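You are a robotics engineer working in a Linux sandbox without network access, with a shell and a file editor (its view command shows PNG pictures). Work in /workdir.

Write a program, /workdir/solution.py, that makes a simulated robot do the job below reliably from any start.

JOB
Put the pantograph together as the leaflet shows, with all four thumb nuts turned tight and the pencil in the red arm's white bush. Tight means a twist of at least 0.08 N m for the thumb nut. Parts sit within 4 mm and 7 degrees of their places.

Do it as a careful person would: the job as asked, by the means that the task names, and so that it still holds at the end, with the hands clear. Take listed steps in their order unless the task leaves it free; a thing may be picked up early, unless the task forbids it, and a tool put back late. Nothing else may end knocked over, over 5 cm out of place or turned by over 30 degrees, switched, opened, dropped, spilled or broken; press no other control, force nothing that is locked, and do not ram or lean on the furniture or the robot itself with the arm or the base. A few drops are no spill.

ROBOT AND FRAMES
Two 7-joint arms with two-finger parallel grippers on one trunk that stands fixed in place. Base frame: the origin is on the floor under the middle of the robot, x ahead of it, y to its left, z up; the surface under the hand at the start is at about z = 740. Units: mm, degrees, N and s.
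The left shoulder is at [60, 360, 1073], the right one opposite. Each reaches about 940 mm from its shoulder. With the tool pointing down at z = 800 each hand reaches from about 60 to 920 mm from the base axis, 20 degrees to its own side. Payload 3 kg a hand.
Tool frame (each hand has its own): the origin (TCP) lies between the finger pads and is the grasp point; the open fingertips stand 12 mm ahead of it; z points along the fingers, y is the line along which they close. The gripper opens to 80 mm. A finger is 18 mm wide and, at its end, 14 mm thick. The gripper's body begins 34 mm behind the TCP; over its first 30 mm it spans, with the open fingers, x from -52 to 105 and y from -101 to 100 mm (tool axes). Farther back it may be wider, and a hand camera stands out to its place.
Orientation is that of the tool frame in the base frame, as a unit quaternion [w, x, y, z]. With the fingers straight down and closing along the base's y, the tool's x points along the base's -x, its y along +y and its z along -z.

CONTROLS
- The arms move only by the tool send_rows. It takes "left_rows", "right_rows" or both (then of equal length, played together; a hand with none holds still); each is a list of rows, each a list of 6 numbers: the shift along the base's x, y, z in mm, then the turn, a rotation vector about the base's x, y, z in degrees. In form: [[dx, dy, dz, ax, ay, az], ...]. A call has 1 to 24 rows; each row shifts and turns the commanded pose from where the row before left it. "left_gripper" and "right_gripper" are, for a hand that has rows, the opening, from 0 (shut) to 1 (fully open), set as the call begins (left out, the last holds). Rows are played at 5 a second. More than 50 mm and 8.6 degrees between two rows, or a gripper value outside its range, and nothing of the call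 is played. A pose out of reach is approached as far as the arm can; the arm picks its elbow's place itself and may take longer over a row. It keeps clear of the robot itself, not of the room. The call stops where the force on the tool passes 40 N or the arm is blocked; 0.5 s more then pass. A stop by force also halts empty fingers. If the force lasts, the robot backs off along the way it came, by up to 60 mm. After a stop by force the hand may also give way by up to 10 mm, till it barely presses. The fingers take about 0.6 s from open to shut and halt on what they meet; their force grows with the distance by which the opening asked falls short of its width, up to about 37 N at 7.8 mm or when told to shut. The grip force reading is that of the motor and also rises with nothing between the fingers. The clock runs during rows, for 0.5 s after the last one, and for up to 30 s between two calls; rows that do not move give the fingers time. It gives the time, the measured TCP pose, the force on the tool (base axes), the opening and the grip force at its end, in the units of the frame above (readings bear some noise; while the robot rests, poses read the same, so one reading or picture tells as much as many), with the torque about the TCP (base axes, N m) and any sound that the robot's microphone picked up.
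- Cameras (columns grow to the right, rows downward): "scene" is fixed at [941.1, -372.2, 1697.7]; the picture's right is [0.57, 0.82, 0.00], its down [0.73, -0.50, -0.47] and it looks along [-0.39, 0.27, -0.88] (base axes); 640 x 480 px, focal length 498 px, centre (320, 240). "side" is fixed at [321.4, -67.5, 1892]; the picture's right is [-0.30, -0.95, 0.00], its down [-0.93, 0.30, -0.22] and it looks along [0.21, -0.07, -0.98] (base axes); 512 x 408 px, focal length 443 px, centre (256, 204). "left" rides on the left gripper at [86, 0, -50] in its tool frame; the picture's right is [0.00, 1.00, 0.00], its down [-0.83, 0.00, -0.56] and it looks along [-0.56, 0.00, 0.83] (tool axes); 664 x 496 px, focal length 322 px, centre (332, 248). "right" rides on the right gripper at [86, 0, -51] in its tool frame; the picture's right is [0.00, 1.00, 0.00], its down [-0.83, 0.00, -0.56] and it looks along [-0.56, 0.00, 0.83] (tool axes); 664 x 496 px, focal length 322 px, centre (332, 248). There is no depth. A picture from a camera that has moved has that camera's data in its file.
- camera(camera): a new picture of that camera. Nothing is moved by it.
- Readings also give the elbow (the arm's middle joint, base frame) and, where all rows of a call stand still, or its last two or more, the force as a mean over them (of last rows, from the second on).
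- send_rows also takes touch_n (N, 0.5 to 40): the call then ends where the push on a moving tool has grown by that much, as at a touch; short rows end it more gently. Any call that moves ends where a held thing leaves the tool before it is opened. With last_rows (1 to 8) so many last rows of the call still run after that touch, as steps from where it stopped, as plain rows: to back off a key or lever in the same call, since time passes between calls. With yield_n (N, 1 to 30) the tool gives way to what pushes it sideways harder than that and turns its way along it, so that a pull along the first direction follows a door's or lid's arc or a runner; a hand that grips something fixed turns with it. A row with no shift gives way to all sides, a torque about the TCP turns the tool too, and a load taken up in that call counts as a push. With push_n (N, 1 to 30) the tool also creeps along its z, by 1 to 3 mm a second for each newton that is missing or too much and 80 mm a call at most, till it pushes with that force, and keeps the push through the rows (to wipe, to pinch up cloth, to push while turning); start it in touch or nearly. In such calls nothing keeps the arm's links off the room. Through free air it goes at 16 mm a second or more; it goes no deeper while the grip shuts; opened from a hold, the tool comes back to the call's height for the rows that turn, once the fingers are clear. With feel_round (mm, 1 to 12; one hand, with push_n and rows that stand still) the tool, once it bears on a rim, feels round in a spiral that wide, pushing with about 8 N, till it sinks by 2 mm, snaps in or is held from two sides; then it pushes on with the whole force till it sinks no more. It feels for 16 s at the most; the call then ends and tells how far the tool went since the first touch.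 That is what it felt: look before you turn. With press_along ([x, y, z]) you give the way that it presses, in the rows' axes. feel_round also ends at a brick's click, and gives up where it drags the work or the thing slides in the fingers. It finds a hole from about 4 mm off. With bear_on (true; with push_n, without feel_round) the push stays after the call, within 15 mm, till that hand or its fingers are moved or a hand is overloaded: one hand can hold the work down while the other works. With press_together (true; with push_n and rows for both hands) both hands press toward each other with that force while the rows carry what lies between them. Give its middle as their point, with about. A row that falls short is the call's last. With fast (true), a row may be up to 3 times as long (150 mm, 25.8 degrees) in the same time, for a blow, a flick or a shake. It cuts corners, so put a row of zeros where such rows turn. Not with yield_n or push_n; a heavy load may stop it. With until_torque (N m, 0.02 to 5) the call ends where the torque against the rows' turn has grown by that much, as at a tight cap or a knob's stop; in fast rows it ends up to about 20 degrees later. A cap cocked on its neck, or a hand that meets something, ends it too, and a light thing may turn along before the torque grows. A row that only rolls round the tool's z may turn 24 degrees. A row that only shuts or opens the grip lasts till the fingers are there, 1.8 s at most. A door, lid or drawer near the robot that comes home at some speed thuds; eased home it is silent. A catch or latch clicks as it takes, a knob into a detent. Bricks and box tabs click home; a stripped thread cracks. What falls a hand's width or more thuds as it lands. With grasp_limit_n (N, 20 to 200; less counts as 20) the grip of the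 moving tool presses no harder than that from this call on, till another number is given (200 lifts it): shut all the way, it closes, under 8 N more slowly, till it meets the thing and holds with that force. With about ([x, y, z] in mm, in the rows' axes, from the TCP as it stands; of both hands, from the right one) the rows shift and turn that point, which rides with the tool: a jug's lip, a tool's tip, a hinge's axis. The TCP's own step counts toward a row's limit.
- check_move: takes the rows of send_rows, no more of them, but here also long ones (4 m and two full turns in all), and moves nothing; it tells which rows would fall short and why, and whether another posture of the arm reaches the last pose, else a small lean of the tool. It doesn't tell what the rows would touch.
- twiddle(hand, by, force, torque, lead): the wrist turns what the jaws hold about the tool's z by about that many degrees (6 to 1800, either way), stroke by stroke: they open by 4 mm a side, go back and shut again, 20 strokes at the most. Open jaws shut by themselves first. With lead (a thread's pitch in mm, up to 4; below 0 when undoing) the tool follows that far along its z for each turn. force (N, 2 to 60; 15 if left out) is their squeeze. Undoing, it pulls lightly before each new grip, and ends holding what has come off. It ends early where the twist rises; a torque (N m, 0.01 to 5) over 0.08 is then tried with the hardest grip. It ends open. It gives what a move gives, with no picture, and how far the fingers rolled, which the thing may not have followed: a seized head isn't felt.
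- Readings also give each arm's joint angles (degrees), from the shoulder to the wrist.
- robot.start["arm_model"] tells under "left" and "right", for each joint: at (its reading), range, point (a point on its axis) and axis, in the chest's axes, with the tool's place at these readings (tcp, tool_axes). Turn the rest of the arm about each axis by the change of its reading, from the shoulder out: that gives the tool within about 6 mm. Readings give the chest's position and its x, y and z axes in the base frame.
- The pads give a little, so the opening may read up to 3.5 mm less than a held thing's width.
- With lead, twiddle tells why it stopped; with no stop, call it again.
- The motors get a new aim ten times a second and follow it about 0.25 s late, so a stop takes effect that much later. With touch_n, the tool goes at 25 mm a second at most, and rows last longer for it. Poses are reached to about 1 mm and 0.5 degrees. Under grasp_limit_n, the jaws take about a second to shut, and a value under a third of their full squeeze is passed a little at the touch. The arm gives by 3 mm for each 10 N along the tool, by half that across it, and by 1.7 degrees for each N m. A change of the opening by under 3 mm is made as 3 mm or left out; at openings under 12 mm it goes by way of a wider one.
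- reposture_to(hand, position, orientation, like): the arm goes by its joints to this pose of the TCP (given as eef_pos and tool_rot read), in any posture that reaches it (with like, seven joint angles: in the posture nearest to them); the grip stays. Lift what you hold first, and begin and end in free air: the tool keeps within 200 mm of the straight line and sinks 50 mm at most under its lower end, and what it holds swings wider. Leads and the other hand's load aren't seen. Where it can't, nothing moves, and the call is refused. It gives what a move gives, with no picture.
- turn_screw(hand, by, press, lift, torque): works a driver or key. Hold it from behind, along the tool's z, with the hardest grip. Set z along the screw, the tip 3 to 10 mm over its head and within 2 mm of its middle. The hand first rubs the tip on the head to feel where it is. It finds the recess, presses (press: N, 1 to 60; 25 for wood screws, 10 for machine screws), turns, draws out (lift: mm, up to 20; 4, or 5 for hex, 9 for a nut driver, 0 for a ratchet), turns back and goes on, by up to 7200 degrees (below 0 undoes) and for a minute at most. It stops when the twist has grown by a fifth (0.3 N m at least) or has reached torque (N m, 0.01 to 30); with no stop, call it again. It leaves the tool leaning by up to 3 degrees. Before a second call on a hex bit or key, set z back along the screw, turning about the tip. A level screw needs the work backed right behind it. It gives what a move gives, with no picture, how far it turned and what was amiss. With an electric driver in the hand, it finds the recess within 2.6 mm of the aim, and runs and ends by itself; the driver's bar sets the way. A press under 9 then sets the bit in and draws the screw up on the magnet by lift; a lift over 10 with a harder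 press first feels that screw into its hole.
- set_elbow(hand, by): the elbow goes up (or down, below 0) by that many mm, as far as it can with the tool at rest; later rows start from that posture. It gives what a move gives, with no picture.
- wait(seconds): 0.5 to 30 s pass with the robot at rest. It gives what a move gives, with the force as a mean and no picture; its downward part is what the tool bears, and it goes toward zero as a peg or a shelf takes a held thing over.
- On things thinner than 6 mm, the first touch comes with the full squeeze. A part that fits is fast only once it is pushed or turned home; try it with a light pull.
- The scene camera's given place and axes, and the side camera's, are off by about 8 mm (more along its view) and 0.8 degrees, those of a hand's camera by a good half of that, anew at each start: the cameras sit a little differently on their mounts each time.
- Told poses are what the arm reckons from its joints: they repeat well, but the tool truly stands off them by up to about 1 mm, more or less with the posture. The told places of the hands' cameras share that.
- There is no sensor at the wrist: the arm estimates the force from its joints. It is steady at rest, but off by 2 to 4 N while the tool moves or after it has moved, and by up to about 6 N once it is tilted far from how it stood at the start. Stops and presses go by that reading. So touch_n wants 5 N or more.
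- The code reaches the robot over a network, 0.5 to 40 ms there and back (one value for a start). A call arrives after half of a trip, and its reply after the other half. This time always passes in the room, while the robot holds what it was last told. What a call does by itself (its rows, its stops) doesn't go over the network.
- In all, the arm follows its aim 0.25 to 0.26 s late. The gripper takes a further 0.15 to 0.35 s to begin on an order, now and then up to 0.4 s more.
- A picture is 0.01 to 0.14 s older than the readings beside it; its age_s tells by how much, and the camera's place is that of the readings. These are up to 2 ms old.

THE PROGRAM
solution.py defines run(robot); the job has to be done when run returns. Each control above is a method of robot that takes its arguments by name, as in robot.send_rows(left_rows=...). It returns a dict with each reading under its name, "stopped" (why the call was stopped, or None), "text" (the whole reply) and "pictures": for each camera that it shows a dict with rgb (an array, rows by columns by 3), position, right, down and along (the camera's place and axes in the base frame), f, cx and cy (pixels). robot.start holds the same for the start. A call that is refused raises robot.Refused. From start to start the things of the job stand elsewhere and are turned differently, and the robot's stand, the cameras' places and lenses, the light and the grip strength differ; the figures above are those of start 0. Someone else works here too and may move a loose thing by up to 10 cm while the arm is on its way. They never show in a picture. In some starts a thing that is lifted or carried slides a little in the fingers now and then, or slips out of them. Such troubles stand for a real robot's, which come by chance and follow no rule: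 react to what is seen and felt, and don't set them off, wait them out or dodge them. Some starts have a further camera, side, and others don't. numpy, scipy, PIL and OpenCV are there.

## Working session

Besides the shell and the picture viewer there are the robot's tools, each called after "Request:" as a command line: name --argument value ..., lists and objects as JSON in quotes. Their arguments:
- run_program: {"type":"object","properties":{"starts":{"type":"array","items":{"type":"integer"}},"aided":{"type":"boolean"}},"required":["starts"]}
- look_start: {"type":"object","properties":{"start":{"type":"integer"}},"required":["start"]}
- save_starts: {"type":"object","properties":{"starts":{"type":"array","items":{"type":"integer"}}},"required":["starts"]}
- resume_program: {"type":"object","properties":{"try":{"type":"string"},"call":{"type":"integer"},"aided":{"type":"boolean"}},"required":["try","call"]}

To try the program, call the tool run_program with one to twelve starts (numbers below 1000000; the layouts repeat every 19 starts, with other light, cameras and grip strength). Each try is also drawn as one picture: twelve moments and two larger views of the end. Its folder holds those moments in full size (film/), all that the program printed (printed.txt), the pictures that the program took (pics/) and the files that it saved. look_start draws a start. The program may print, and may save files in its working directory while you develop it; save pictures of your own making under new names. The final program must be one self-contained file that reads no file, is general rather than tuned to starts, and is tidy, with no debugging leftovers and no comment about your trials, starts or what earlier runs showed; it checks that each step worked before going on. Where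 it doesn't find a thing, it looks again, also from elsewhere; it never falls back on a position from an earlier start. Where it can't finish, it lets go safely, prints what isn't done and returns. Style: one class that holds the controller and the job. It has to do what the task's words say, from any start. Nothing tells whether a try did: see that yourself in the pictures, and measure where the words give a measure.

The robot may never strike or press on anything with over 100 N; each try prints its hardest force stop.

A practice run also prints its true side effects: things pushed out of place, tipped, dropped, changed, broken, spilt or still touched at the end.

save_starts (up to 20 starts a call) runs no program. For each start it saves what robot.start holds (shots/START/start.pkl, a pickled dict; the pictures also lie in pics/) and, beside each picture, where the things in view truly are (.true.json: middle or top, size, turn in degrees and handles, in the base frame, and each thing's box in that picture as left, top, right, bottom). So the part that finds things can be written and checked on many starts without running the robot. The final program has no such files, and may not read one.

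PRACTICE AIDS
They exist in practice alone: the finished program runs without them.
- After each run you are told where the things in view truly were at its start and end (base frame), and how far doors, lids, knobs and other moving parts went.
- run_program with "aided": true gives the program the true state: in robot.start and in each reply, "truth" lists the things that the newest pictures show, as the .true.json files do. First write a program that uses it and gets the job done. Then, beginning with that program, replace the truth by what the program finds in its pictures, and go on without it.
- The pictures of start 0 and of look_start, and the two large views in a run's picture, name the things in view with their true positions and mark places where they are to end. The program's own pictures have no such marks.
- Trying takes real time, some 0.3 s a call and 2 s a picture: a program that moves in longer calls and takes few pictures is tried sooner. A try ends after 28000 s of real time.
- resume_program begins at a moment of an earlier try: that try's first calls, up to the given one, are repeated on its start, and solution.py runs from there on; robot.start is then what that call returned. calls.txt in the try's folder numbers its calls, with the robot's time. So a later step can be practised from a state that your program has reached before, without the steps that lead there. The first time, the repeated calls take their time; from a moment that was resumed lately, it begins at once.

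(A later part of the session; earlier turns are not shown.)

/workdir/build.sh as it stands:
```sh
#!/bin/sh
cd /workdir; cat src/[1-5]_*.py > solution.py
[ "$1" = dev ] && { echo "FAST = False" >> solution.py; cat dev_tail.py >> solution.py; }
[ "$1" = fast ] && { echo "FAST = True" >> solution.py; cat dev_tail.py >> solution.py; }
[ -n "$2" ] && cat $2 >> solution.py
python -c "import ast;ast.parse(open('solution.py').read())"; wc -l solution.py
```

Request:
run_program --starts '[210,103,153,211,201,212]'

```text
start 210: the program ran to its end; ended at 539 s after 331 calls; force stops 0; side effects: none; picture: runs/031_start210/film.png
truly, at the start (base frame, mm): joint stud middle [260.0, 31.0, 763.0], turned 29.0 degrees; joint stud middle [282.0, -138.0, 763.0], turned 12.0 degrees; joint stud middle [431.0, -75.0, 763.0], turned -19.0 degrees; joint stud middle [555.0, -253.0, 763.0], turned -133.0 degrees; long plain arm middle [531.0, 534.0, 758.0], turned 17.0 degrees; short arm middle [544.0, 492.0, 758.0], turned 17.0 degrees; short arm middle [569.0, 408.0, 758.0], turned 17.0 degrees; long red arm middle [557.0, 450.0, 758.0], turned 17.0 degrees; weighted pencil middle [387.0, -282.0, 748.0], turned 102.0 degrees; thumb nut middle [370.0, -69.0, 747.0], turned 9.0 degrees; thumb nut middle [546.0, -22.0, 747.0], turned 110.0 degrees; thumb nut middle [338.0, -187.0, 747.0], turned -176.0 degrees; thumb nut middle [366.0, -130.0, 747.0], turned 57.0 degrees; stud holder middle [513.0, -145.0, 756.0], turned -90.0 degrees; leaflet middle [757.0, 95.0, 873.0], turned -78.0 degrees; arm rest middle [550.0, 471.0, 747.0], turned -73.0 degrees
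truly, at the end (base frame, mm): joint stud middle [413.0, 180.0, 768.0], turned 0.0 degrees; joint stud middle [487.0, 105.0, 768.0], turned 90.0 degrees; joint stud middle [560.0, 180.0, 768.0], turned 0.0 degrees; joint stud middle [487.0, 255.0, 768.0], turned -90.0 degrees; long plain arm middle [486.0, 255.0, 770.0], turned -46.0 degrees; short arm middle [450.0, 218.0, 777.0], turned 46.0 degrees; short arm middle [449.0, 143.0, 769.0], turned -46.0 degrees; long red arm middle [486.0, 105.0, 777.0], turned -135.0 degrees; weighted pencil middle [412.0, 30.0, 784.0], turned -168.0 degrees; thumb nut middle [560.0, 180.0, 793.0], turned 8.0 degrees; thumb nut middle [413.0, 180.0, 793.0], turned 125.0 degrees; thumb nut middle [487.0, 105.0, 793.0], turned -177.0 degrees; thumb nut middle [487.0, 255.0, 793.0], turned 57.0 degrees; arm rest middle [550.0, 471.0, 747.0], turned -73.0 degrees; stud holder middle [513.0, -145.0, 756.0], turned -90.0 degrees
[101] REPOSTURE [-30.6, -11.1, 12.0, 147.0, 3.0, 44.2, -20.9] None
[331] pictures 58 calls 331 real 587

start 103: the program ran to its end; ended at 628 s after 366 calls; force stops 0; side effects: none; picture: runs/031_start103/film.png
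truly, at the start (base frame, mm): joint stud middle [689.0, -402.0, 763.0], turned 90.0 degrees; joint stud middle [487.0, -170.0, 763.0], turned 104.0 degrees; joint stud middle [622.0, -277.0, 763.0], turned 42.0 degrees; joint stud middle [619.0, -156.0, 748.0], turned 23.0 degrees; long plain arm middle [532.0, 435.0, 758.0], turned -5.0 degrees; short arm middle [529.0, 391.0, 758.0], turned -5.0 degrees; short arm middle [522.0, 304.0, 758.0], turned -5.0 degrees; long red arm middle [525.0, 347.0, 758.0], turned -5.0 degrees; weighted pencil middle [724.0, -146.0, 748.0], turned -80.0 degrees; thumb nut middle [538.0, -269.0, 747.0], turned -73.0 degrees; thumb nut middle [845.0, -359.0, 747.0], turned -18.0 degrees; thumb nut middle [575.0, -174.0, 747.0], turned -24.0 degrees; thumb nut middle [918.0, -215.0, 747.0], turned 71.0 degrees; leaflet middle [927.0, 120.0, 873.0], turned -74.0 degrees; arm rest middle [527.0, 369.0, 747.0], turned -95.0 degrees; stud holder middle [713.0, -245.0, 756.0], turned -90.0 degrees
truly, at the end (base frame, mm): joint stud middle [686.0, 5.0, 768.0], turned 90.0 degrees; joint stud middle [760.0, 80.0, 768.0], turned 90.0 degrees; joint stud middle [613.0, 80.0, 768.0], turned 0.0 degrees; joint stud middle [686.0, 155.0, 768.0], turned -90.0 degrees; long plain arm middle [687.0, 155.0, 770.0], turned -46.0 degrees; short arm middle [649.0, 43.0, 769.0], turned -45.0 degrees; short arm middle [650.0, 118.0, 777.0], turned 46.0 degrees; long red arm middle [686.0, 4.0, 777.0], turned -134.0 degrees; weighted pencil middle [614.0, -72.0, 784.0], turned -9.0 degrees; thumb nut middle [686.0, 155.0, 793.0], turned -73.0 degrees; thumb nut middle [686.0, 5.0, 793.0], turned 31.0 degrees; thumb nut middle [760.0, 80.0, 793.0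], turned -24.0 degrees; thumb nut middle [613.0, 80.0, 793.0], turned 71.0 degrees; arm rest middle [527.0, 369.0, 747.0], turned -95.0 degrees; stud holder middle [713.0, -245.0, 756.0], turned -90.0 degrees
[297] REPOSTURE [-30.6, -11.0, 12.1, 147.0, 3.0, 44.1, -20.9] None
[366] pictures 58 calls 366 real 685

start 153: the program ran to its end; ended at 525 s after 318 calls; force stops 0; side effects: none; picture: runs/031_start153/film.png
truly, at the start (base frame, mm): joint stud middle [260.0, 31.0, 763.0], turned 29.0 degrees; joint stud middle [282.0, -138.0, 763.0], turned 12.0 degrees; joint stud middle [431.0, -75.0, 763.0], turned -19.0 degrees; joint stud middle [555.0, -253.0, 763.0], turned -133.0 degrees; long plain arm middle [531.0, 534.0, 758.0], turned 17.0 degrees; short arm middle [544.0, 492.0, 758.0], turned 17.0 degrees; short arm middle [569.0, 408.0, 758.0], turned 17.0 degrees; long red arm middle [557.0, 450.0, 758.0], turned 17.0 degrees; weighted pencil middle [387.0, -282.0, 748.0], turned 102.0 degrees; thumb nut middle [370.0, -69.0, 747.0], turned 9.0 degrees; thumb nut middle [546.0, -22.0, 747.0], turned 110.0 degrees; thumb nut middle [338.0, -187.0, 747.0], turned -176.0 degrees; thumb nut middle [366.0, -130.0, 747.0], turned 57.0 degrees; stud holder middle [513.0, -145.0, 756.0], turned -90.0 degrees; leaflet middle [757.0, 95.0, 873.0], turned -78.0 degrees; arm rest middle [550.0, 471.0, 747.0], turned -73.0 degrees
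truly, at the end (base frame, mm): joint stud middle [413.0, 180.0, 768.0], turned 0.0 degrees; joint stud middle [486.0, 105.0, 768.0], turned 0.0 degrees; joint stud middle [560.0, 180.0, 768.0], turned 0.0 degrees; joint stud middle [486.0, 255.0, 768.0], turned -90.0 degrees; long plain arm middle [487.0, 255.0, 770.0], turned -45.0 degrees; short arm middle [450.0, 217.0, 777.0], turned 45.0 degrees; short arm middle [449.0, 143.0, 769.0], turned -46.0 degrees; long red arm middle [487.0, 105.0, 777.0], turned -135.0 degrees; weighted pencil middle [413.0, 30.0, 784.0], turned -171.0 degrees; thumb nut middle [560.0, 180.0, 793.0], turned 8.0 degrees; thumb nut middle [413.0, 180.0, 793.0], turned -163.0 degrees; thumb nut middle [486.0, 105.0, 793.0], turned -177.0 degrees; thumb nut middle [486.0, 255.0, 793.0], turned 56.0 degrees; arm rest middle [550.0, 471.0, 747.0], turned -73.0 degrees; stud holder middle [513.0, -145.0, 756.0], turned -90.0 degrees
[263] the thumb nut on the near stud: the fingers did not close on the nut
[318] pictures 59 calls 318 real 538

start 211: the program ran to its end; ended at 589 s after 353 calls; force stops 0; side effects: none; picture: runs/031_start211/film.png
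truly, at the start (base frame, mm): joint stud middle [464.0, -41.0, 763.0], turned 106.0 degrees; joint stud middle [757.0, -95.0, 763.0], turned 32.0 degrees; joint stud middle [869.0, -243.0, 763.0], turned 122.0 degrees; joint stud middle [656.0, -295.0, 763.0], turned -99.0 degrees; long plain arm middle [720.0, 516.0, 758.0], turned -22.0 degrees; short arm middle [704.0, 475.0, 758.0], turned -22.0 degrees; short arm middle [671.0, 393.0, 758.0], turned -22.0 degrees; long red arm middle [687.0, 434.0, 758.0], turned -22.0 degrees; weighted pencil middle [657.0, -103.0, 748.0], turned -66.0 degrees; thumb nut middle [577.0, -313.0, 747.0], turned -155.0 degrees; thumb nut middle [482.0, -213.0, 747.0], turned 48.0 degrees; thumb nut middle [528.0, -111.0, 747.0], turned 174.0 degrees; thumb nut middle [604.0, -168.0, 747.0], turned 180.0 degrees; arm rest middle [695.0, 455.0, 747.0], turned -112.0 degrees; stud holder middle [713.0, -195.0, 756.0], turned -90.0 degrees
truly, at the end (base frame, mm): joint stud middle [760.0, 130.0, 768.0], turned 90.0 degrees; joint stud middle [687.0, 55.0, 768.0], turned 0.0 degrees; joint stud middle [613.0, 130.0, 768.0], turned 90.0 degrees; joint stud middle [687.0, 205.0, 768.0], turned -90.0 degrees; long plain arm middle [687.0, 205.0, 770.0], turned -45.0 degrees; short arm middle [650.0, 93.0, 769.0], turned -45.0 degrees; short arm middle [650.0, 167.0, 777.0], turned 46.0 degrees; long red arm middle [687.0, 56.0, 777.0], turned -135.0 degrees; weighted pencil middle [612.0, -17.0, 784.0], turned 117.0 degrees; thumb nut middle [687.0, 55.0, 793.0], turned -111.0 degrees; thumb nut middle [687.0, 205.0, 793.0], turned 47.0 degrees; thumb nut middle [760.0, 130.0, 793.0], turned 173.0 degrees; thumb nut middle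 [613.0, 130.0, 793.0], turned -121.0 degrees; arm rest middle [695.0, 455.0, 747.0], turned -112.0 degrees; stud holder middle [713.0, -195.0, 756.0], turned -90.0 degrees
[106] the stud in the near pocket: the stud slipped out of the fingers
[131] the stud in the near pocket: the stud slipped out of the fingers
[353] pictures 64 calls 353 real 644

start 201: the program ran to its end; ended at 525 s after 319 calls; force stops 0; side effects: none; picture: runs/031_start201/film.png
truly, at the start (base frame, mm): joint stud middle [450.0, -126.0, 763.0], turned 61.0 degrees; joint stud middle [396.0, -177.0, 763.0], turned -115.0 degrees; joint stud middle [323.0, 11.0, 763.0], turned 52.0 degrees; joint stud middle [447.0, -362.0, 763.0], turned -81.0 degrees; long plain arm middle [455.0, 512.0, 758.0], turned -34.0 degrees; short arm middle [431.0, 475.0, 758.0], turned -34.0 degrees; short arm middle [381.0, 402.0, 758.0], turned -34.0 degrees; long red arm middle [406.0, 439.0, 758.0], turned -34.0 degrees; weighted pencil middle [491.0, -94.0, 748.0], turned -87.0 degrees; thumb nut middle [460.0, -263.0, 747.0], turned -83.0 degrees; thumb nut middle [568.0, -90.0, 747.0], turned -121.0 degrees; thumb nut middle [311.0, 52.0, 747.0], turned 96.0 degrees; thumb nut middle [675.0, -34.0, 747.0], turned -37.0 degrees; leaflet middle [808.0, 234.0, 873.0], turned -99.0 degrees; stud holder middle [563.0, -195.0, 756.0], turned -90.0 degrees; arm rest middle [418.0, 457.0, 747.0], turned -124.0 degrees
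truly, at the end (base frame, mm): joint stud middle [536.0, 205.0, 768.0], turned 90.0 degrees; joint stud middle [610.0, 130.0, 768.0], turned -90.0 degrees; joint stud middle [463.0, 130.0, 768.0], turned 90.0 degrees; long plain arm middle [537.0, 204.0, 770.0], turned -46.0 degrees; short arm middle [499.0, 93.0, 769.0], turned -45.0 degrees; short arm middle [500.0, 168.0, 777.0], turned -135.0 degrees; long red arm middle [536.0, 56.0, 777.0], turned -134.0 degrees; weighted pencil middle [463.0, -20.0, 784.0], turned -78.0 degrees; thumb nut middle [537.0, 55.0, 793.0], turned -8.0 degrees; thumb nut middle [536.0, 205.0, 793.0], turned -120.0 degrees; thumb nut middle [610.0, 130.0, 793.0], turned 85.0 degrees; thumb nut middle [463.0, 130.0, 793.0], turned 37.0 degrees; arm rest middle [418.0, 457.0, 747.0], turned -124.0 degrees; stud holder middle [563.0, -195.0, 756.0], turned -90.0 degrees; leaflet middle [808.0, 234.0, 873.0], turned -99.0 degrees
[191] the thumb nut on the far stud: the fingers met something beside the nut
[319] pictures 57 calls 319 real 555

start 212: the program ran to its end; ended at 512 s after 318 calls; force stops 0; side effects: none; picture: runs/031_start212/film.png
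truly, at the start (base frame, mm): joint stud middle [594.0, -158.0, 763.0], turned 131.0 degrees; joint stud middle [310.0, -352.0, 763.0], turned -147.0 degrees; joint stud middle [626.0, -291.0, 763.0], turned 142.0 degrees; joint stud middle [319.0, -158.0, 763.0], turned 44.0 degrees; long plain arm middle [557.0, 491.0, 758.0], turned -32.0 degrees; short arm middle [534.0, 454.0, 758.0], turned -32.0 degrees; short arm middle [488.0, 379.0, 758.0], turned -32.0 degrees; long red arm middle [511.0, 416.0, 758.0], turned -32.0 degrees; weighted pencil middle [321.0, -409.0, 748.0], turned 104.0 degrees; thumb nut middle [367.0, -329.0, 747.0], turned -62.0 degrees; thumb nut middle [289.0, -273.0, 747.0], turned -170.0 degrees; thumb nut middle [602.0, 51.0, 747.0], turned -90.0 degrees; thumb nut middle [415.0, -170.0, 747.0], turned 136.0 degrees; stud holder middle [513.0, -245.0, 756.0], turned -90.0 degrees; leaflet middle [773.0, 47.0, 873.0], turned -96.0 degrees; arm rest middle [522.0, 435.0, 747.0], turned -122.0 degrees
truly, at the end (base frame, mm): joint stud middle [487.0, 155.0, 768.0], turned 90.0 degrees; joint stud middle [413.0, 80.0, 768.0], turned -180.0 degrees; joint stud middle [560.0, 80.0, 768.0], turned -180.0 degrees; joint stud middle [486.0, 5.0, 768.0], turned 0.0 degrees; long plain arm middle [487.0, 155.0, 770.0], turned -45.0 degrees; short arm middle [450.0, 118.0, 777.0], turned -134.0 degrees; short arm middle [450.0, 43.0, 769.0], turned -46.0 degrees; long red arm middle [486.0, 6.0, 777.0], turned -135.0 degrees; weighted pencil middle [413.0, -69.0, 784.0], turned 72.0 degrees; thumb nut middle [413.0, 80.0, 793.0], turned -64.0 degrees; thumb nut middle [486.0, 5.0, 793.0], turned -170.0 degrees; thumb nut middle [487.0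, 155.0, 793.0], turned -90.0 degrees; thumb nut middle [560.0, 80.0, 793.0], turned -141.0 degrees; arm rest middle [522.0, 435.0, 747.0], turned -122.0 degrees; stud holder middle [513.0, -245.0, 756.0], turned -90.0 degrees
[283] the pencil in the bush: the pencil slipped out of the fingers
[318] pictures 56 calls 318 real 561
```

```bash
cd /workdir; for r in runs/031_*; do echo $r feel $(grep -c FEEL $r/log.txt) lowered $(grep -c lowered $r/log.txt) "grip z:" $(grep "grip change" $r/log.txt | sed 's/.*\[ *//; s/\].*//' | awk '{printf "%s ", $3}'); done; rm -rf src_v7; cp -r src src_v7; ./build.sh; md5sum solution.py
```

```text
runs/031_start103 feel 0 lowered 34 grip z: -0.1 -0.5 -0.2 0.4 0.1 0.1 0.3 0.3 0.6 -0.4 -0.1 -0.2 -0.2 0.6 4.1
runs/031_start153 feel 0 lowered 29 grip z: -0.3 -0.1 -0.3 -0.1 0.6 0. 0.7 0.4 -0.5 0. -1.3 0.2 0. -0.2
runs/031_start201 feel 0 lowered 29 grip z: -0.4 -0.5 -0.2 -0.3 0.4 0.1 0.2 0.3 -0. -0.5 -0.4 -0.4 0.2 -0.4
runs/031_start210 feel 0 lowered 30 grip z: 0.9 0. 0.6 0.1 1.1 0.4 3. 0.5 -0.4 -0.1 -0.4 -0.5 -0.3 -0.1
runs/031_start211 feel 0 lowered 32 grip z: 0.2 0.1 -0.3 0.2 1.1 0.5 2.7 0.2 0.2 -0.1 -0.4 2.7 0.2 3.7
runs/031_start212 feel 0 lowered 27 grip z: -0.4 -0.3 0.1 0.2 1.1 0.3 1.3 1.1 0.2 0. -0.2 -0.2 0.1 -0.2
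1789 solution.py
212d1a1d19001d7c8f735c7ec90de25e  solution.py
```

Request:
run_program --starts '[220,221,222,223,224,225,226,227,228,229,230,231]'

```text
start 220: the program ran to its end; ended at 1738 s after 551 calls; force stops 0; side effects: none; picture: runs/032_start220/film.png
truly, at the start (base frame, mm): joint stud middle [450.0, -126.0, 763.0], turned 61.0 degrees; joint stud middle [396.0, -177.0, 763.0], turned -115.0 degrees; joint stud middle [323.0, 11.0, 763.0], turned 52.0 degrees; joint stud middle [447.0, -362.0, 763.0], turned -81.0 degrees; long plain arm middle [455.0, 512.0, 758.0], turned -34.0 degrees; short arm middle [431.0, 475.0, 758.0], turned -34.0 degrees; short arm middle [381.0, 402.0, 758.0], turned -34.0 degrees; long red arm middle [406.0, 439.0, 758.0], turned -34.0 degrees; weighted pencil middle [491.0, -94.0, 748.0], turned -87.0 degrees; thumb nut middle [460.0, -263.0, 747.0], turned -83.0 degrees; thumb nut middle [568.0, -90.0, 747.0], turned -121.0 degrees; thumb nut middle [311.0, 52.0, 747.0], turned 96.0 degrees; thumb nut middle [675.0, -34.0, 747.0], turned -37.0 degrees; leaflet middle [808.0, 234.0, 873.0], turned -99.0 degrees; stud holder middle [563.0, -195.0, 756.0], turned -90.0 degrees; arm rest middle [418.0, 457.0, 747.0], turned -124.0 degrees
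truly, at the end (base frame, mm): joint stud middle [537.0, 205.0, 768.0], turned 88.0 degrees; joint stud middle [610.0, 130.0, 768.0], turned -92.0 degrees; joint stud middle [463.0, 130.0, 768.0], turned 89.0 degrees; joint stud middle [537.0, 55.0, 768.0], turned -92.0 degrees; long plain arm middle [537.0, 205.0, 770.0], turned -46.0 degrees; short arm middle [500.0, 93.0, 769.0], turned -46.0 degrees; short arm middle [500.0, 168.0, 777.0], turned -135.0 degrees; long red arm middle [537.0, 55.0, 777.0], turned -134.0 degrees; weighted pencil middle [463.0, -20.0, 784.0], turned 73.0 degrees; thumb nut middle [537.0, 55.0, 787.0], turned -10.0 degrees; thumb nut middle [537.0, 205.0, 787.0], turned -124.0 degrees; thumb nut middle [610.0, 130.0, 787.0], turned 94.0 degrees; thumb nut middle [463.0, 130.0, 787.0], turned 36.0 degrees; arm rest middle [418.0, 457.0, 747.0], turned -124.0 degrees; stud holder middle [563.0, -195.0, 756.0], turned -90.0 degrees; leaflet middle [808.0, 234.0, 873.0], turned -99.0 degrees
Done: the stud in the far pocket
Done: the stud in the left pocket
Done: the stud in the right pocket
Done: the stud in the near pocket
Done: the long plain arm
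Done: the lower short arm
Done: the red arm
Done: the upper short arm
Done: the thumb nut on the far stud
Done: the thumb nut on the left stud
Done: the thumb nut on the right stud
Done: the thumb nut on the near stud
the pencil in the bush: the fingers did not close on the pencil
Done: the pencil in the bush

start 221: the program ran to its end; ended at 1759 s after 565 calls; force stops 0; side effects: none; picture: runs/032_start221/film.png
truly, at the start (base frame, mm): joint stud middle [392.0, -106.0, 763.0], turned -23.0 degrees; joint stud middle [699.0, -117.0, 763.0], turned 96.0 degrees; joint stud middle [413.0, -152.0, 763.0], turned 167.0 degrees; joint stud middle [367.0, -180.0, 763.0], turned 167.0 degrees; long plain arm middle [668.0, 498.0, 758.0], turned -32.0 degrees; short arm middle [645.0, 461.0, 758.0], turned -32.0 degrees; short arm middle [598.0, 386.0, 758.0], turned -32.0 degrees; long red arm middle [621.0, 423.0, 758.0], turned -32.0 degrees; weighted pencil middle [511.0, -269.0, 748.0], turned -123.0 degrees; thumb nut middle [512.0, -121.0, 747.0], turned -132.0 degrees; thumb nut middle [500.0, -328.0, 747.0], turned -87.0 degrees; thumb nut middle [804.0, -158.0, 747.0], turned 73.0 degrees; thumb nut middle [457.0, -235.0, 747.0], turned 9.0 degrees; arm rest middle [633.0, 442.0, 747.0], turned -122.0 degrees; stud holder middle [613.0, -195.0, 756.0], turned -90.0 degrees; leaflet middle [862.0, 105.0, 873.0], turned -81.0 degrees
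truly, at the end (base frame, mm): joint stud middle [513.0, 130.0, 768.0], turned -2.0 degrees; joint stud middle [587.0, 55.0, 768.0], turned 88.0 degrees; joint stud middle [660.0, 130.0, 768.0], turned -180.0 degrees; joint stud middle [587.0, 205.0, 768.0], turned 179.0 degrees; long plain arm middle [586.0, 205.0, 770.0], turned -46.0 degrees; short arm middle [550.0, 92.0, 769.0], turned -45.0 degrees; short arm middle [550.0, 167.0, 777.0], turned -135.0 degrees; long red arm middle [587.0, 56.0, 777.0], turned -134.0 degrees; weighted pencil middle [513.0, -20.0, 784.0], turned -169.0 degrees; thumb nut middle [660.0, 130.0, 787.0], turned -132.0 degrees; thumb nut middle [587.0, 55.0, 787.0], turned -15.0 degrees; thumb nut middle [513.0, 130.0, 787.0], turned 144.0 degrees; thumb nut middle [587.0, 205.0, 787.0], turned 7.0 degrees; arm rest middle [633.0, 442.0, 747.0], turned -122.0 degrees; stud holder middle [613.0, -195.0, 756.0], turned -90.0 degrees
Done: the stud in the far pocket
Done: the stud in the left pocket
Done: the stud in the right pocket
Done: the stud in the near pocket
Done: the long plain arm
Done: the lower short arm
Done: the red arm
Done: the upper short arm
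Done: the thumb nut on the far stud
Done: the thumb nut on the left stud
Done: the thumb nut on the right stud
Done: the thumb nut on the near stud
Done: the pencil in the bush

start 222: the program ran to its end; ended at 1818 s after 606 calls; force stops 0; side effects: none; picture: runs/032_start222/film.png
truly, at the start (base frame, mm): joint stud middle [709.0, -38.0, 763.0], turned -21.0 degrees; joint stud middle [771.0, -379.0, 763.0], turned -55.0 degrees; joint stud middle [666.0, -237.0, 763.0], turned -84.0 degrees; joint stud middle [605.0, -236.0, 763.0], turned -119.0 degrees; long plain arm middle [606.0, 349.0, 758.0], turned 15.0 degrees; short arm middle [617.0, 306.0, 758.0], turned 15.0 degrees; short arm middle [640.0, 221.0, 758.0], turned 15.0 degrees; long red arm middle [629.0, 264.0, 758.0], turned 15.0 degrees; weighted pencil middle [504.0, -268.0, 748.0], turned -121.0 degrees; thumb nut middle [513.0, -369.0, 747.0], turned 18.0 degrees; thumb nut middle [518.0, -420.0, 747.0], turned -45.0 degrees; thumb nut middle [443.0, -317.0, 747.0], turned 106.0 degrees; thumb nut middle [559.0, -476.0, 747.0], turned -104.0 degrees; stud holder middle [613.0, -345.0, 756.0], turned -90.0 degrees; arm rest middle [623.0, 285.0, 747.0], turned -75.0 degrees
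truly, at the end (base frame, mm): joint stud middle [587.0, 55.0, 768.0], turned -90.0 degrees; joint stud middle [660.0, -19.0, 768.0], turned -90.0 degrees; joint stud middle [513.0, -20.0, 768.0], turned -90.0 degrees; joint stud middle [587.0, -95.0, 768.0], turned -91.0 degrees; long plain arm middle [587.0, 55.0, 770.0], turned -45.0 degrees; short arm middle [550.0, -57.0, 769.0], turned -46.0 degrees; short arm middle [550.0, 18.0, 777.0], turned 46.0 degrees; long red arm middle [587.0, -94.0, 777.0], turned -134.0 degrees; weighted pencil middle [514.0, -170.0, 784.0], turned -116.0 degrees; thumb nut middle [587.0, 55.0, 787.0], turned 92.0 degrees; thumb nut middle [660.0, -19.0, 787.0], turned 15.0 degrees; thumb nut middle [587.0, -95.0, 787.0], turned 165.0 degrees; thumb nut middle [513.0, -20.0, 787.0], turned -31.0 degrees; stud holder middle [613.0, -345.0, 756.0], turned -90.0 degrees; arm rest middle [623.0, 285.0, 747.0], turned -75.0 degrees
the stud in the far pocket: the stud slipped out of the fingers
Done: the stud in the far pocket
the stud in the left pocket: the stud slipped out of the fingers
the stud in the left pocket: the fingers did not close on the stud
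Done: the stud in the left pocket
Done: the stud in the right pocket
Done: the stud in the near pocket
Done: the long plain arm
Done: the lower short arm
Done: the red arm
Done: the upper short arm
Done: the thumb nut on the far stud
Done: the thumb nut on the left stud
Done: the thumb nut on the right stud
Done: the thumb nut on the near stud
Done: the pencil in the bush

start 223: the program ran to its end; ended at 1711 s after 534 calls; force stops 0; side effects: none; picture: runs/032_start223/film.png
truly, at the start (base frame, mm): joint stud middle [498.0, -335.0, 763.0], turned -54.0 degrees; joint stud middle [797.0, -284.0, 763.0], turned 14.0 degrees; joint stud middle [604.0, -403.0, 763.0], turned -26.0 degrees; joint stud middle [687.0, -412.0, 763.0], turned -138.0 degrees; long plain arm middle [532.0, 449.0, 758.0], turned -22.0 degrees; short arm middle [515.0, 409.0, 758.0], turned -22.0 degrees; short arm middle [482.0, 327.0, 758.0], turned -22.0 degrees; long red arm middle [499.0, 368.0, 758.0], turned -22.0 degrees; weighted pencil middle [642.0, -140.0, 748.0], turned -83.0 degrees; thumb nut middle [755.0, -192.0, 747.0], turned 174.0 degrees; thumb nut middle [562.0, -305.0, 747.0], turned 90.0 degrees; thumb nut middle [726.0, -133.0, 747.0], turned 157.0 degrees; thumb nut middle [523.0, -186.0, 747.0], turned -116.0 degrees; stud holder middle [663.0, -245.0, 756.0], turned -90.0 degrees; arm rest middle [507.0, 388.0, 747.0], turned -112.0 degrees; leaflet middle [915.0, 138.0, 873.0], turned -99.0 degrees
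truly, at the end (base frame, mm): joint stud middle [563.0, 80.0, 768.0], turned -92.0 degrees; joint stud middle [637.0, 6.0, 768.0], turned 0.0 degrees; joint stud middle [710.0, 81.0, 768.0], turned 0.0 degrees; joint stud middle [637.0, 155.0, 768.0], turned -91.0 degrees; long plain arm middle [637.0, 155.0, 770.0], turned -46.0 degrees; short arm middle [600.0, 118.0, 777.0], turned 45.0 degrees; short arm middle [600.0, 43.0, 769.0], turned -45.0 degrees; long red arm middle [637.0, 6.0, 777.0], turned -135.0 degrees; weighted pencil middle [564.0, -68.0, 784.0], turned 166.0 degrees; thumb nut middle [637.0, 6.0, 787.0], turned -127.0 degrees; thumb nut middle [637.0, 155.0, 787.0], turned 133.0 degrees; thumb nut middle [563.0, 80.0, 787.0], turned 169.0 degrees; thumb nut middle [710.0, 81.0, 787.0], turned -116.0 degrees; arm rest middle [507.0, 388.0, 747.0], turned -112.0 degrees; stud holder middle [663.0, -245.0, 756.0], turned -90.0 degrees
Done: the stud in the far pocket
Done: the stud in the left pocket
Done: the stud in the right pocket
Done: the stud in the near pocket
Done: the long plain arm
Done: the lower short arm
Done: the red arm
Done: the upper short arm
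Done: the thumb nut on the far stud
Done: the thumb nut on the left stud
Done: the thumb nut on the right stud
Done: the thumb nut on the near stud
Done: the pencil in the bush

start 224: the program ran to its end; ended at 1718 s after 565 calls; force stops 0; side effects: none; picture: runs/032_start224/film.png
truly, at the start (base frame, mm): joint stud middle [403.0, -239.0, 763.0], turned 85.0 degrees; joint stud middle [463.0, -261.0, 763.0], turned -161.0 degrees; joint stud middle [482.0, -494.0, 763.0], turned -21.0 degrees; joint stud middle [530.0, -242.0, 763.0], turned -107.0 degrees; long plain arm middle [631.0, 331.0, 758.0], turned -24.0 degrees; short arm middle [613.0, 290.0, 758.0], turned -24.0 degrees; short arm middle [578.0, 210.0, 758.0], turned -24.0 degrees; long red arm middle [595.0, 250.0, 758.0], turned -24.0 degrees; weighted pencil middle [330.0, -283.0, 748.0], turned 0.0 degrees; thumb nut middle [324.0, -413.0, 747.0], turned 108.0 degrees; thumb nut middle [353.0, -353.0, 747.0], turned 135.0 degrees; thumb nut middle [735.0, -376.0, 747.0], turned -95.0 degrees; thumb nut middle [445.0, -389.0, 747.0], turned -171.0 degrees; stud holder middle [563.0, -345.0, 756.0], turned -90.0 degrees; leaflet middle [755.0, -100.0, 873.0], turned -99.0 degrees; arm rest middle [604.0, 270.0, 747.0], turned -114.0 degrees
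truly, at the end (base frame, mm): joint stud middle [537.0, -95.0, 768.0], turned 88.0 degrees; joint stud middle [537.0, 55.0, 768.0], turned 179.0 degrees; joint stud middle [610.0, -20.0, 768.0], turned -1.0 degrees; joint stud middle [463.0, -20.0, 768.0], turned -91.0 degrees; long plain arm middle [537.0, 55.0, 770.0], turned -46.0 degrees; short arm middle [500.0, 18.0, 777.0], turned -134.0 degrees; short arm middle [500.0, -58.0, 769.0], turned -46.0 degrees; long red arm middle [536.0, -95.0, 777.0], turned -134.0 degrees; weighted pencil middle [463.0, -171.0, 784.0], turned 7.0 degrees; thumb nut middle [463.0, -20.0, 787.0], turned -177.0 degrees; thumb nut middle [537.0, 55.0, 787.0], turned 139.0 degrees; thumb nut middle [537.0, -95.0, 787.0], turned -96.0 degrees; thumb nut middle [610.0, -20.0, 787.0], turned -128.0 degrees; stud holder middle [563.0, -345.0, 756.0], turned -90.0 degrees; arm rest middle [604.0, 270.0, 747.0], turned -114.0 degrees
Done: the stud in the far pocket
Done: the stud in the left pocket
Done: the stud in the right pocket
Done: the stud in the near pocket
Done: the long plain arm
Done: the lower short arm
Done: the red arm
Done: the upper short arm
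Done: the thumb nut on the far stud
Done: the thumb nut on the left stud
Done: the thumb nut on the right stud
Done: the thumb nut on the near stud
Done: the pencil in the bush

start 225: the program ran to its end; ended at 1754 s after 543 calls; force stops 0; side effects: none; picture: runs/032_start225/film.png
truly, at the start (base frame, mm): joint stud middle [763.0, -51.0, 763.0], turned 47.0 degrees; joint stud middle [784.0, -131.0, 763.0], turned -77.0 degrees; joint stud middle [490.0, -113.0, 763.0], turned 44.0 degrees; joint stud middle [709.0, -55.0, 763.0], turned 140.0 degrees; long plain arm middle [435.0, 522.0, 758.0], turned -2.0 degrees; short arm middle [433.0, 478.0, 758.0], turned -2.0 degrees; short arm middle [430.0, 390.0, 758.0], turned -2.0 degrees; long red arm middle [432.0, 434.0, 758.0], turned -2.0 degrees; weighted pencil middle [355.0, -229.0, 748.0], turned 34.0 degrees; thumb nut middle [420.0, -219.0, 747.0], turned -36.0 degrees; thumb nut middle [525.0, -364.0, 747.0], turned -38.0 degrees; thumb nut middle [419.0, -163.0, 747.0], turned -44.0 degrees; thumb nut middle [522.0, -237.0, 747.0], turned 106.0 degrees; stud holder middle [613.0, -195.0, 756.0], turned -90.0 degrees; arm rest middle [432.0, 456.0, 747.0], turned -92.0 degrees; leaflet middle [854.0, 211.0, 873.0], turned -95.0 degrees
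truly, at the end (base frame, mm): joint stud middle [513.0, 130.0, 768.0], turned 89.0 degrees; joint stud middle [587.0, 55.0, 768.0], turned -91.0 degrees; joint stud middle [660.0, 130.0, 768.0], turned 0.0 degrees; joint stud middle [587.0, 205.0, 768.0], turned 89.0 degrees; long plain arm middle [587.0, 204.0, 770.0], turned -46.0 degrees; short arm middle [550.0, 167.0, 777.0], turned 45.0 degrees; short arm middle [550.0, 92.0, 769.0], turned -45.0 degrees; long red arm middle [586.0, 55.0, 777.0], turned -135.0 degrees; weighted pencil middle [512.0, -19.0, 784.0], turned 10.0 degrees; thumb nut middle [587.0, 205.0, 787.0], turned -37.0 degrees; thumb nut middle [513.0, 130.0, 787.0], turned 35.0 degrees; thumb nut middle [660.0, 130.0, 787.0], turned -44.0 degrees; thumb nut middle [587.0, 55.0, 787.0], turned -179.0 degrees; arm rest middle [432.0, 456.0, 747.0], turned -92.0 degrees; stud holder middle [613.0, -195.0, 756.0], turned -90.0 degrees
Done: the stud in the far pocket
Done: the stud in the left pocket
Done: the stud in the right pocket
Done: the stud in the near pocket
Done: the long plain arm
Done: the lower short arm
Done: the red arm
Done: the upper short arm
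Done: the thumb nut on the far stud
Done: the thumb nut on the left stud
Done: the thumb nut on the right stud
Done: the thumb nut on the near stud
Done: the pencil in the bush

start 226: the program ran to its end; ended at 1701 s after 560 calls; force stops 0; side effects: none; picture: runs/032_start226/film.png
truly, at the start (base frame, mm): joint stud middle [450.0, -298.0, 763.0], turned 42.0 degrees; joint stud middle [376.0, -160.0, 763.0], turned 20.0 degrees; joint stud middle [512.0, -28.0, 763.0], turned -120.0 degrees; joint stud middle [593.0, 179.0, 763.0], turned -86.0 degrees; long plain arm middle [424.0, 545.0, 758.0], turned 32.0 degrees; short arm middle [448.0, 508.0, 758.0], turned 32.0 degrees; short arm middle [494.0, 433.0, 758.0], turned 32.0 degrees; long red arm middle [471.0, 471.0, 758.0], turned 32.0 degrees; weighted pencil middle [421.0, -99.0, 748.0], turned 55.0 degrees; thumb nut middle [593.0, -41.0, 747.0], turned 30.0 degrees; thumb nut middle [273.0, -172.0, 747.0], turned -138.0 degrees; thumb nut middle [317.0, -113.0, 747.0], turned -88.0 degrees; thumb nut middle [354.0, -63.0, 747.0], turned -150.0 degrees; stud holder middle [513.0, -145.0, 756.0], turned -90.0 degrees; arm rest middle [459.0, 489.0, 747.0], turned -58.0 degrees; leaflet middle [761.0, 179.0, 873.0], turned -82.0 degrees
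truly, at the end (base frame, mm): joint stud middle [413.0, 180.0, 768.0], turned -2.0 degrees; joint stud middle [560.0, 180.0, 768.0], turned 88.0 degrees; joint stud middle [487.0, 105.0, 768.0], turned -92.0 degrees; joint stud middle [487.0, 255.0, 768.0], turned -90.0 degrees; long plain arm middle [487.0, 255.0, 770.0], turned -46.0 degrees; short arm middle [450.0, 218.0, 777.0], turned 46.0 degrees; short arm middle [449.0, 143.0, 769.0], turned -45.0 degrees; long red arm middle [486.0, 105.0, 777.0], turned -134.0 degrees; weighted pencil middle [413.0, 30.0, 784.0], turned 34.0 degrees; thumb nut middle [560.0, 180.0, 787.0], turned 28.0 degrees; thumb nut middle [413.0, 180.0, 787.0], turned -141.0 degrees; thumb nut middle [487.0, 105.0, 787.0], turned -90.0 degrees; thumb nut middle [487.0, 255.0, 787.0], turned -150.0 degrees; arm rest middle [459.0, 489.0, 747.0], turned -58.0 degrees; stud holder middle [513.0, -145.0, 756.0], turned -90.0 degrees
Done: the stud in the far pocket
Done: the stud in the left pocket
Done: the stud in the right pocket
Done: the stud in the near pocket
Done: the long plain arm
Done: the lower short arm
Done: the red arm
Done: the upper short arm
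Done: the thumb nut on the far stud
Done: the thumb nut on the left stud
Done: the thumb nut on the right stud
Done: the thumb nut on the near stud
Done: the pencil in the bush

start 227: the program ran to its end; ended at 1751 s after 567 calls; force stops 0; side effects: none; picture: runs/032_start227/film.png
truly, at the start (base frame, mm): joint stud middle [374.0, -201.0, 763.0], turned -157.0 degrees; joint stud middle [450.0, -269.0, 763.0], turned -29.0 degrees; joint stud middle [664.0, -66.0, 763.0], turned 91.0 degrees; joint stud middle [336.0, -308.0, 763.0], turned 30.0 degrees; long plain arm middle [436.0, 542.0, 758.0], turned 16.0 degrees; short arm middle [449.0, 500.0, 758.0], turned 16.0 degrees; short arm middle [473.0, 415.0, 758.0], turned 16.0 degrees; long red arm middle [461.0, 457.0, 758.0], turned 16.0 degrees; weighted pencil middle [332.0, -117.0, 748.0], turned 157.0 degrees; thumb nut middle [578.0, -347.0, 747.0], turned 99.0 degrees; thumb nut middle [707.0, -153.0, 747.0], turned 18.0 degrees; thumb nut middle [460.0, -133.0, 747.0], turned 153.0 degrees; thumb nut middle [317.0, 102.0, 747.0], turned -132.0 degrees; stud holder middle [563.0, -195.0, 756.0], turned -90.0 degrees; leaflet middle [820.0, 201.0, 873.0], turned -79.0 degrees; arm rest middle [455.0, 479.0, 747.0], turned -74.0 degrees
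truly, at the end (base frame, mm): joint stud middle [610.0, 130.0, 768.0], turned 179.0 degrees; joint stud middle [463.0, 130.0, 768.0], turned -1.0 degrees; joint stud middle [537.0, 55.0, 768.0], turned 89.0 degrees; joint stud middle [537.0, 205.0, 768.0], turned 0.0 degrees; long plain arm middle [536.0, 206.0, 770.0], turned -45.0 degrees; short arm middle [500.0, 167.0, 777.0], turned 45.0 degrees; short arm middle [500.0, 93.0, 769.0], turned -45.0 degrees; long red arm middle [536.0, 55.0, 777.0], turned -134.0 degrees; weighted pencil middle [463.0, -22.0, 784.0], turned 172.0 degrees; thumb nut middle [463.0, 130.0, 787.0], turned 179.0 degrees; thumb nut middle [537.0, 55.0, 787.0], turned 91.0 degrees; thumb nut middle [610.0, 130.0, 787.0], turned 151.0 degrees; thumb nut middle [537.0, 205.0, 787.0], turned -133.0 degrees; arm rest middle [455.0, 479.0, 747.0], turned -74.0 degrees; stud holder middle [563.0, -195.0, 756.0], turned -90.0 degrees
Done: the stud in the far pocket
Done: the stud in the left pocket
Done: the stud in the right pocket
Done: the stud in the near pocket
Done: the long plain arm
Done: the lower short arm
Done: the red arm
Done: the upper short arm
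Done: the thumb nut on the far stud
Done: the thumb nut on the left stud
Done: the thumb nut on the right stud
the thumb nut on the near stud: the fingers did not close on the nut
Done: the thumb nut on the near stud
Done: the pencil in the bush

start 228: the program ran to its end; ended at 1771 s after 544 calls; force stops 0; side effects: none; picture: runs/032_start228/film.png
truly, at the start (base frame, mm): joint stud middle [747.0, -437.0, 763.0], turned -176.0 degrees; joint stud middle [628.0, -220.0, 763.0], turned -92.0 degrees; joint stud middle [475.0, -250.0, 763.0], turned -24.0 degrees; joint stud middle [383.0, -255.0, 763.0], turned -25.0 degrees; long plain arm middle [531.0, 375.0, 758.0], turned -1.0 degrees; short arm middle [531.0, 331.0, 758.0], turned -1.0 degrees; short arm middle [530.0, 243.0, 758.0], turned -1.0 degrees; long red arm middle [530.0, 287.0, 758.0], turned -1.0 degrees; weighted pencil middle [698.0, -79.0, 748.0], turned -153.0 degrees; thumb nut middle [417.0, -407.0, 747.0], turned 141.0 degrees; thumb nut middle [480.0, -430.0, 747.0], turned 163.0 degrees; thumb nut middle [524.0, -328.0, 747.0], turned -147.0 degrees; thumb nut middle [695.0, -278.0, 747.0], turned -57.0 degrees; stud holder middle [613.0, -345.0, 756.0], turned -90.0 degrees; arm rest middle [530.0, 309.0, 747.0], turned -91.0 degrees
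truly, at the end (base frame, mm): joint stud middle [660.0, -20.0, 768.0], turned 179.0 degrees; joint stud middle [513.0, -20.0, 768.0], turned -91.0 degrees; joint stud middle [586.0, 55.0, 768.0], turned -2.0 degrees; joint stud middle [587.0, -95.0, 768.0], turned -1.0 degrees; long plain arm middle [586.0, 55.0, 770.0], turned -45.0 degrees; short arm middle [550.0, 18.0, 777.0], turned -135.0 degrees; short arm middle [550.0, -57.0, 769.0], turned -46.0 degrees; long red arm middle [586.0, -95.0, 777.0], turned -135.0 degrees; weighted pencil middle [513.0, -169.0, 784.0], turned 168.0 degrees; thumb nut middle [513.0, -20.0, 787.0], turned -145.0 degrees; thumb nut middle [586.0, 55.0, 787.0], turned -125.0 degrees; thumb nut middle [587.0, -95.0, 787.0], turned -88.0 degrees; thumb nut middle [660.0, -20.0, 787.0], turned -5.0 degrees; arm rest middle [530.0, 309.0, 747.0], turned -91.0 degrees; stud holder middle [613.0, -345.0, 756.0], turned -90.0 degrees
Done: the stud in the far pocket
Done: the stud in the left pocket
Done: the stud in the right pocket
Done: the stud in the near pocket
Done: the long plain arm
Done: the lower short arm
Done: the red arm
Done: the upper short arm
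Done: the thumb nut on the far stud
Done: the thumb nut on the left stud
Done: the thumb nut on the right stud
Done: the thumb nut on the near stud
Done: the pencil in the bush

start 229: the program ran to its end; ended at 1696 s after 523 calls; force stops 0; side effects: none; picture: runs/032_start229/film.png
truly, at the start (base frame, mm): joint stud middle [260.0, 31.0, 763.0], turned 29.0 degrees; joint stud middle [282.0, -138.0, 763.0], turned 12.0 degrees; joint stud middle [431.0, -75.0, 763.0], turned -19.0 degrees; joint stud middle [555.0, -253.0, 763.0], turned -133.0 degrees; long plain arm middle [531.0, 534.0, 758.0], turned 17.0 degrees; short arm middle [544.0, 492.0, 758.0], turned 17.0 degrees; short arm middle [569.0, 408.0, 758.0], turned 17.0 degrees; long red arm middle [557.0, 450.0, 758.0], turned 17.0 degrees; weighted pencil middle [387.0, -282.0, 748.0], turned 102.0 degrees; thumb nut middle [370.0, -69.0, 747.0], turned 9.0 degrees; thumb nut middle [546.0, -22.0, 747.0], turned 110.0 degrees; thumb nut middle [338.0, -187.0, 747.0], turned -176.0 degrees; thumb nut middle [366.0, -130.0, 747.0], turned 57.0 degrees; leaflet middle [757.0, 95.0, 873.0], turned -78.0 degrees; stud holder middle [513.0, -145.0, 756.0], turned -90.0 degrees; arm rest middle [550.0, 471.0, 747.0], turned -73.0 degrees
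truly, at the end (base frame, mm): joint stud middle [413.0, 180.0, 768.0], turned -1.0 degrees; joint stud middle [487.0, 105.0, 768.0], turned 0.0 degrees; joint stud middle [560.0, 180.0, 768.0], turned -2.0 degrees; joint stud middle [486.0, 255.0, 768.0], turned -92.0 degrees; long plain arm middle [486.0, 255.0, 770.0], turned -45.0 degrees; short arm middle [450.0, 218.0, 777.0], turned 45.0 degrees; short arm middle [450.0, 143.0, 769.0], turned -45.0 degrees; long red arm middle [486.0, 105.0, 777.0], turned -134.0 degrees; weighted pencil middle [412.0, 30.0, 784.0], turned -169.0 degrees; thumb nut middle [560.0, 180.0, 787.0], turned 6.0 degrees; thumb nut middle [413.0, 180.0, 787.0], turned 124.0 degrees; thumb nut middle [487.0, 105.0, 787.0], turned -177.0 degrees; thumb nut middle [486.0, 255.0, 787.0], turned 55.0 degrees; arm rest middle [550.0, 471.0, 747.0], turned -73.0 degrees; stud holder middle [513.0, -145.0, 756.0], turned -90.0 degrees
Done: the stud in the far pocket
Done: the stud in the left pocket
Done: the stud in the right pocket
Done: the stud in the near pocket
Done: the long plain arm
Done: the lower short arm
Done: the red arm
Done: the upper short arm
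Done: the thumb nut on the far stud
Done: the thumb nut on the left stud
Done: the thumb nut on the right stud
Done: the thumb nut on the near stud
Done: the pencil in the bush

start 230: the program ran to its end; ended at 1813 s after 610 calls; force stops 0; side effects: none; picture: runs/032_start230/film.png
truly, at the start (base frame, mm): joint stud middle [464.0, -41.0, 763.0], turned 106.0 degrees; joint stud middle [757.0, -95.0, 763.0], turned 32.0 degrees; joint stud middle [869.0, -243.0, 763.0], turned 122.0 degrees; joint stud middle [656.0, -295.0, 763.0], turned -99.0 degrees; long plain arm middle [720.0, 516.0, 758.0], turned -22.0 degrees; short arm middle [704.0, 475.0, 758.0], turned -22.0 degrees; short arm middle [671.0, 393.0, 758.0], turned -22.0 degrees; long red arm middle [687.0, 434.0, 758.0], turned -22.0 degrees; weighted pencil middle [657.0, -103.0, 748.0], turned -66.0 degrees; thumb nut middle [577.0, -313.0, 747.0], turned -155.0 degrees; thumb nut middle [482.0, -213.0, 747.0], turned 48.0 degrees; thumb nut middle [528.0, -111.0, 747.0], turned 174.0 degrees; thumb nut middle [604.0, -168.0, 747.0], turned 180.0 degrees; stud holder middle [713.0, -195.0, 756.0], turned -90.0 degrees; leaflet middle [926.0, 61.0, 873.0], turned -92.0 degrees
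truly, at the end (base frame, mm): joint stud middle [760.0, 130.0, 768.0], turned 90.0 degrees; joint stud middle [687.0, 56.0, 768.0], turned 0.0 degrees; joint stud middle [613.0, 130.0, 768.0], turned 88.0 degrees; joint stud middle [686.0, 205.0, 768.0], turned -92.0 degrees; long plain arm middle [686.0, 206.0, 770.0], turned -46.0 degrees; short arm middle [650.0, 168.0, 777.0], turned 46.0 degrees; short arm middle [649.0, 93.0, 769.0], turned -46.0 degrees; long red arm middle [687.0, 56.0, 777.0], turned -135.0 degrees; weighted pencil middle [612.0, -19.0, 784.0], turned 60.0 degrees; thumb nut middle [687.0, 56.0, 787.0], turned -110.0 degrees; thumb nut middle [686.0, 205.0, 787.0], turned 46.0 degrees; thumb nut middle [760.0, 130.0, 787.0], turned 173.0 degrees; thumb nut middle [613.0, 130.0, 787.0], turned -123.0 degrees; arm rest middle [695.0, 455.0, 747.0], turned -112.0 degrees; stud holder middle [713.0, -195.0, 756.0], turned -90.0 degrees
Done: the stud in the far pocket
Done: the stud in the left pocket
Done: the stud in the right pocket
Done: the stud in the near pocket
Done: the long plain arm
Done: the lower short arm
Done: the red arm
Done: the upper short arm
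Done: the thumb nut on the far stud
Done: the thumb nut on the left stud
Done: the thumb nut on the right stud
Done: the thumb nut on the near stud
Done: the pencil in the bush

start 231: the program ran to its end; ended at 1705 s after 561 calls; force stops 0; side effects: none; picture: runs/032_start231/film.png
truly, at the start (base frame, mm): joint stud middle [594.0, -158.0, 763.0], turned 131.0 degrees; joint stud middle [310.0, -352.0, 763.0], turned -147.0 degrees; joint stud middle [626.0, -291.0, 763.0], turned 142.0 degrees; joint stud middle [319.0, -158.0, 763.0], turned 44.0 degrees; long plain arm middle [557.0, 491.0, 758.0], turned -32.0 degrees; short arm middle [534.0, 453.0, 758.0], turned -32.0 degrees; short arm middle [488.0, 378.0, 758.0], turned -32.0 degrees; long red arm middle [511.0, 416.0, 758.0], turned -32.0 degrees; weighted pencil middle [321.0, -409.0, 748.0], turned 104.0 degrees; thumb nut middle [367.0, -329.0, 747.0], turned -62.0 degrees; thumb nut middle [289.0, -273.0, 747.0], turned -170.0 degrees; thumb nut middle [602.0, 51.0, 747.0], turned -90.0 degrees; thumb nut middle [415.0, -171.0, 747.0], turned 136.0 degrees; leaflet middle [773.0, 47.0, 873.0], turned -96.0 degrees; stud holder middle [513.0, -245.0, 756.0], turned -90.0 degrees; arm rest middle [522.0, 435.0, 747.0], turned -122.0 degrees
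truly, at the end (base frame, mm): joint stud middle [487.0, 155.0, 768.0], turned 88.0 degrees; joint stud middle [413.0, 80.0, 768.0], turned 179.0 degrees; joint stud middle [560.0, 80.0, 768.0], turned -180.0 degrees; joint stud middle [487.0, 5.0, 768.0], turned -2.0 degrees; long plain arm middle [487.0, 154.0, 770.0], turned -46.0 degrees; short arm middle [450.0, 117.0, 777.0], turned -134.0 degrees; short arm middle [450.0, 43.0, 769.0], turned -46.0 degrees; long red arm middle [487.0, 6.0, 777.0], turned -135.0 degrees; weighted pencil middle [414.0, -70.0, 784.0], turned 169.0 degrees; thumb nut middle [413.0, 80.0, 787.0], turned -67.0 degrees; thumb nut middle [487.0, 155.0, 787.0], turned -160.0 degrees; thumb nut middle [560.0, 80.0, 787.0], turned -90.0 degrees; thumb nut middle [487.0, 5.0, 787.0], turned 129.0 degrees; arm rest middle [522.0, 435.0, 747.0], turned -122.0 degrees; stud holder middle [513.0, -245.0, 756.0], turned -90.0 degrees
Done: the stud in the far pocket
Done: the stud in the left pocket
Done: the stud in the right pocket
Done: the stud in the near pocket
Done: the long plain arm
Done: the lower short arm
Done: the red arm
Done: the upper short arm
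the thumb nut on the far stud: the fingers did not close on the nut
Done: the thumb nut on the far stud
Done: the thumb nut on the left stud
Done: the thumb nut on the right stud
Done: the thumb nut on the near stud
Done: the pencil in the bush
```

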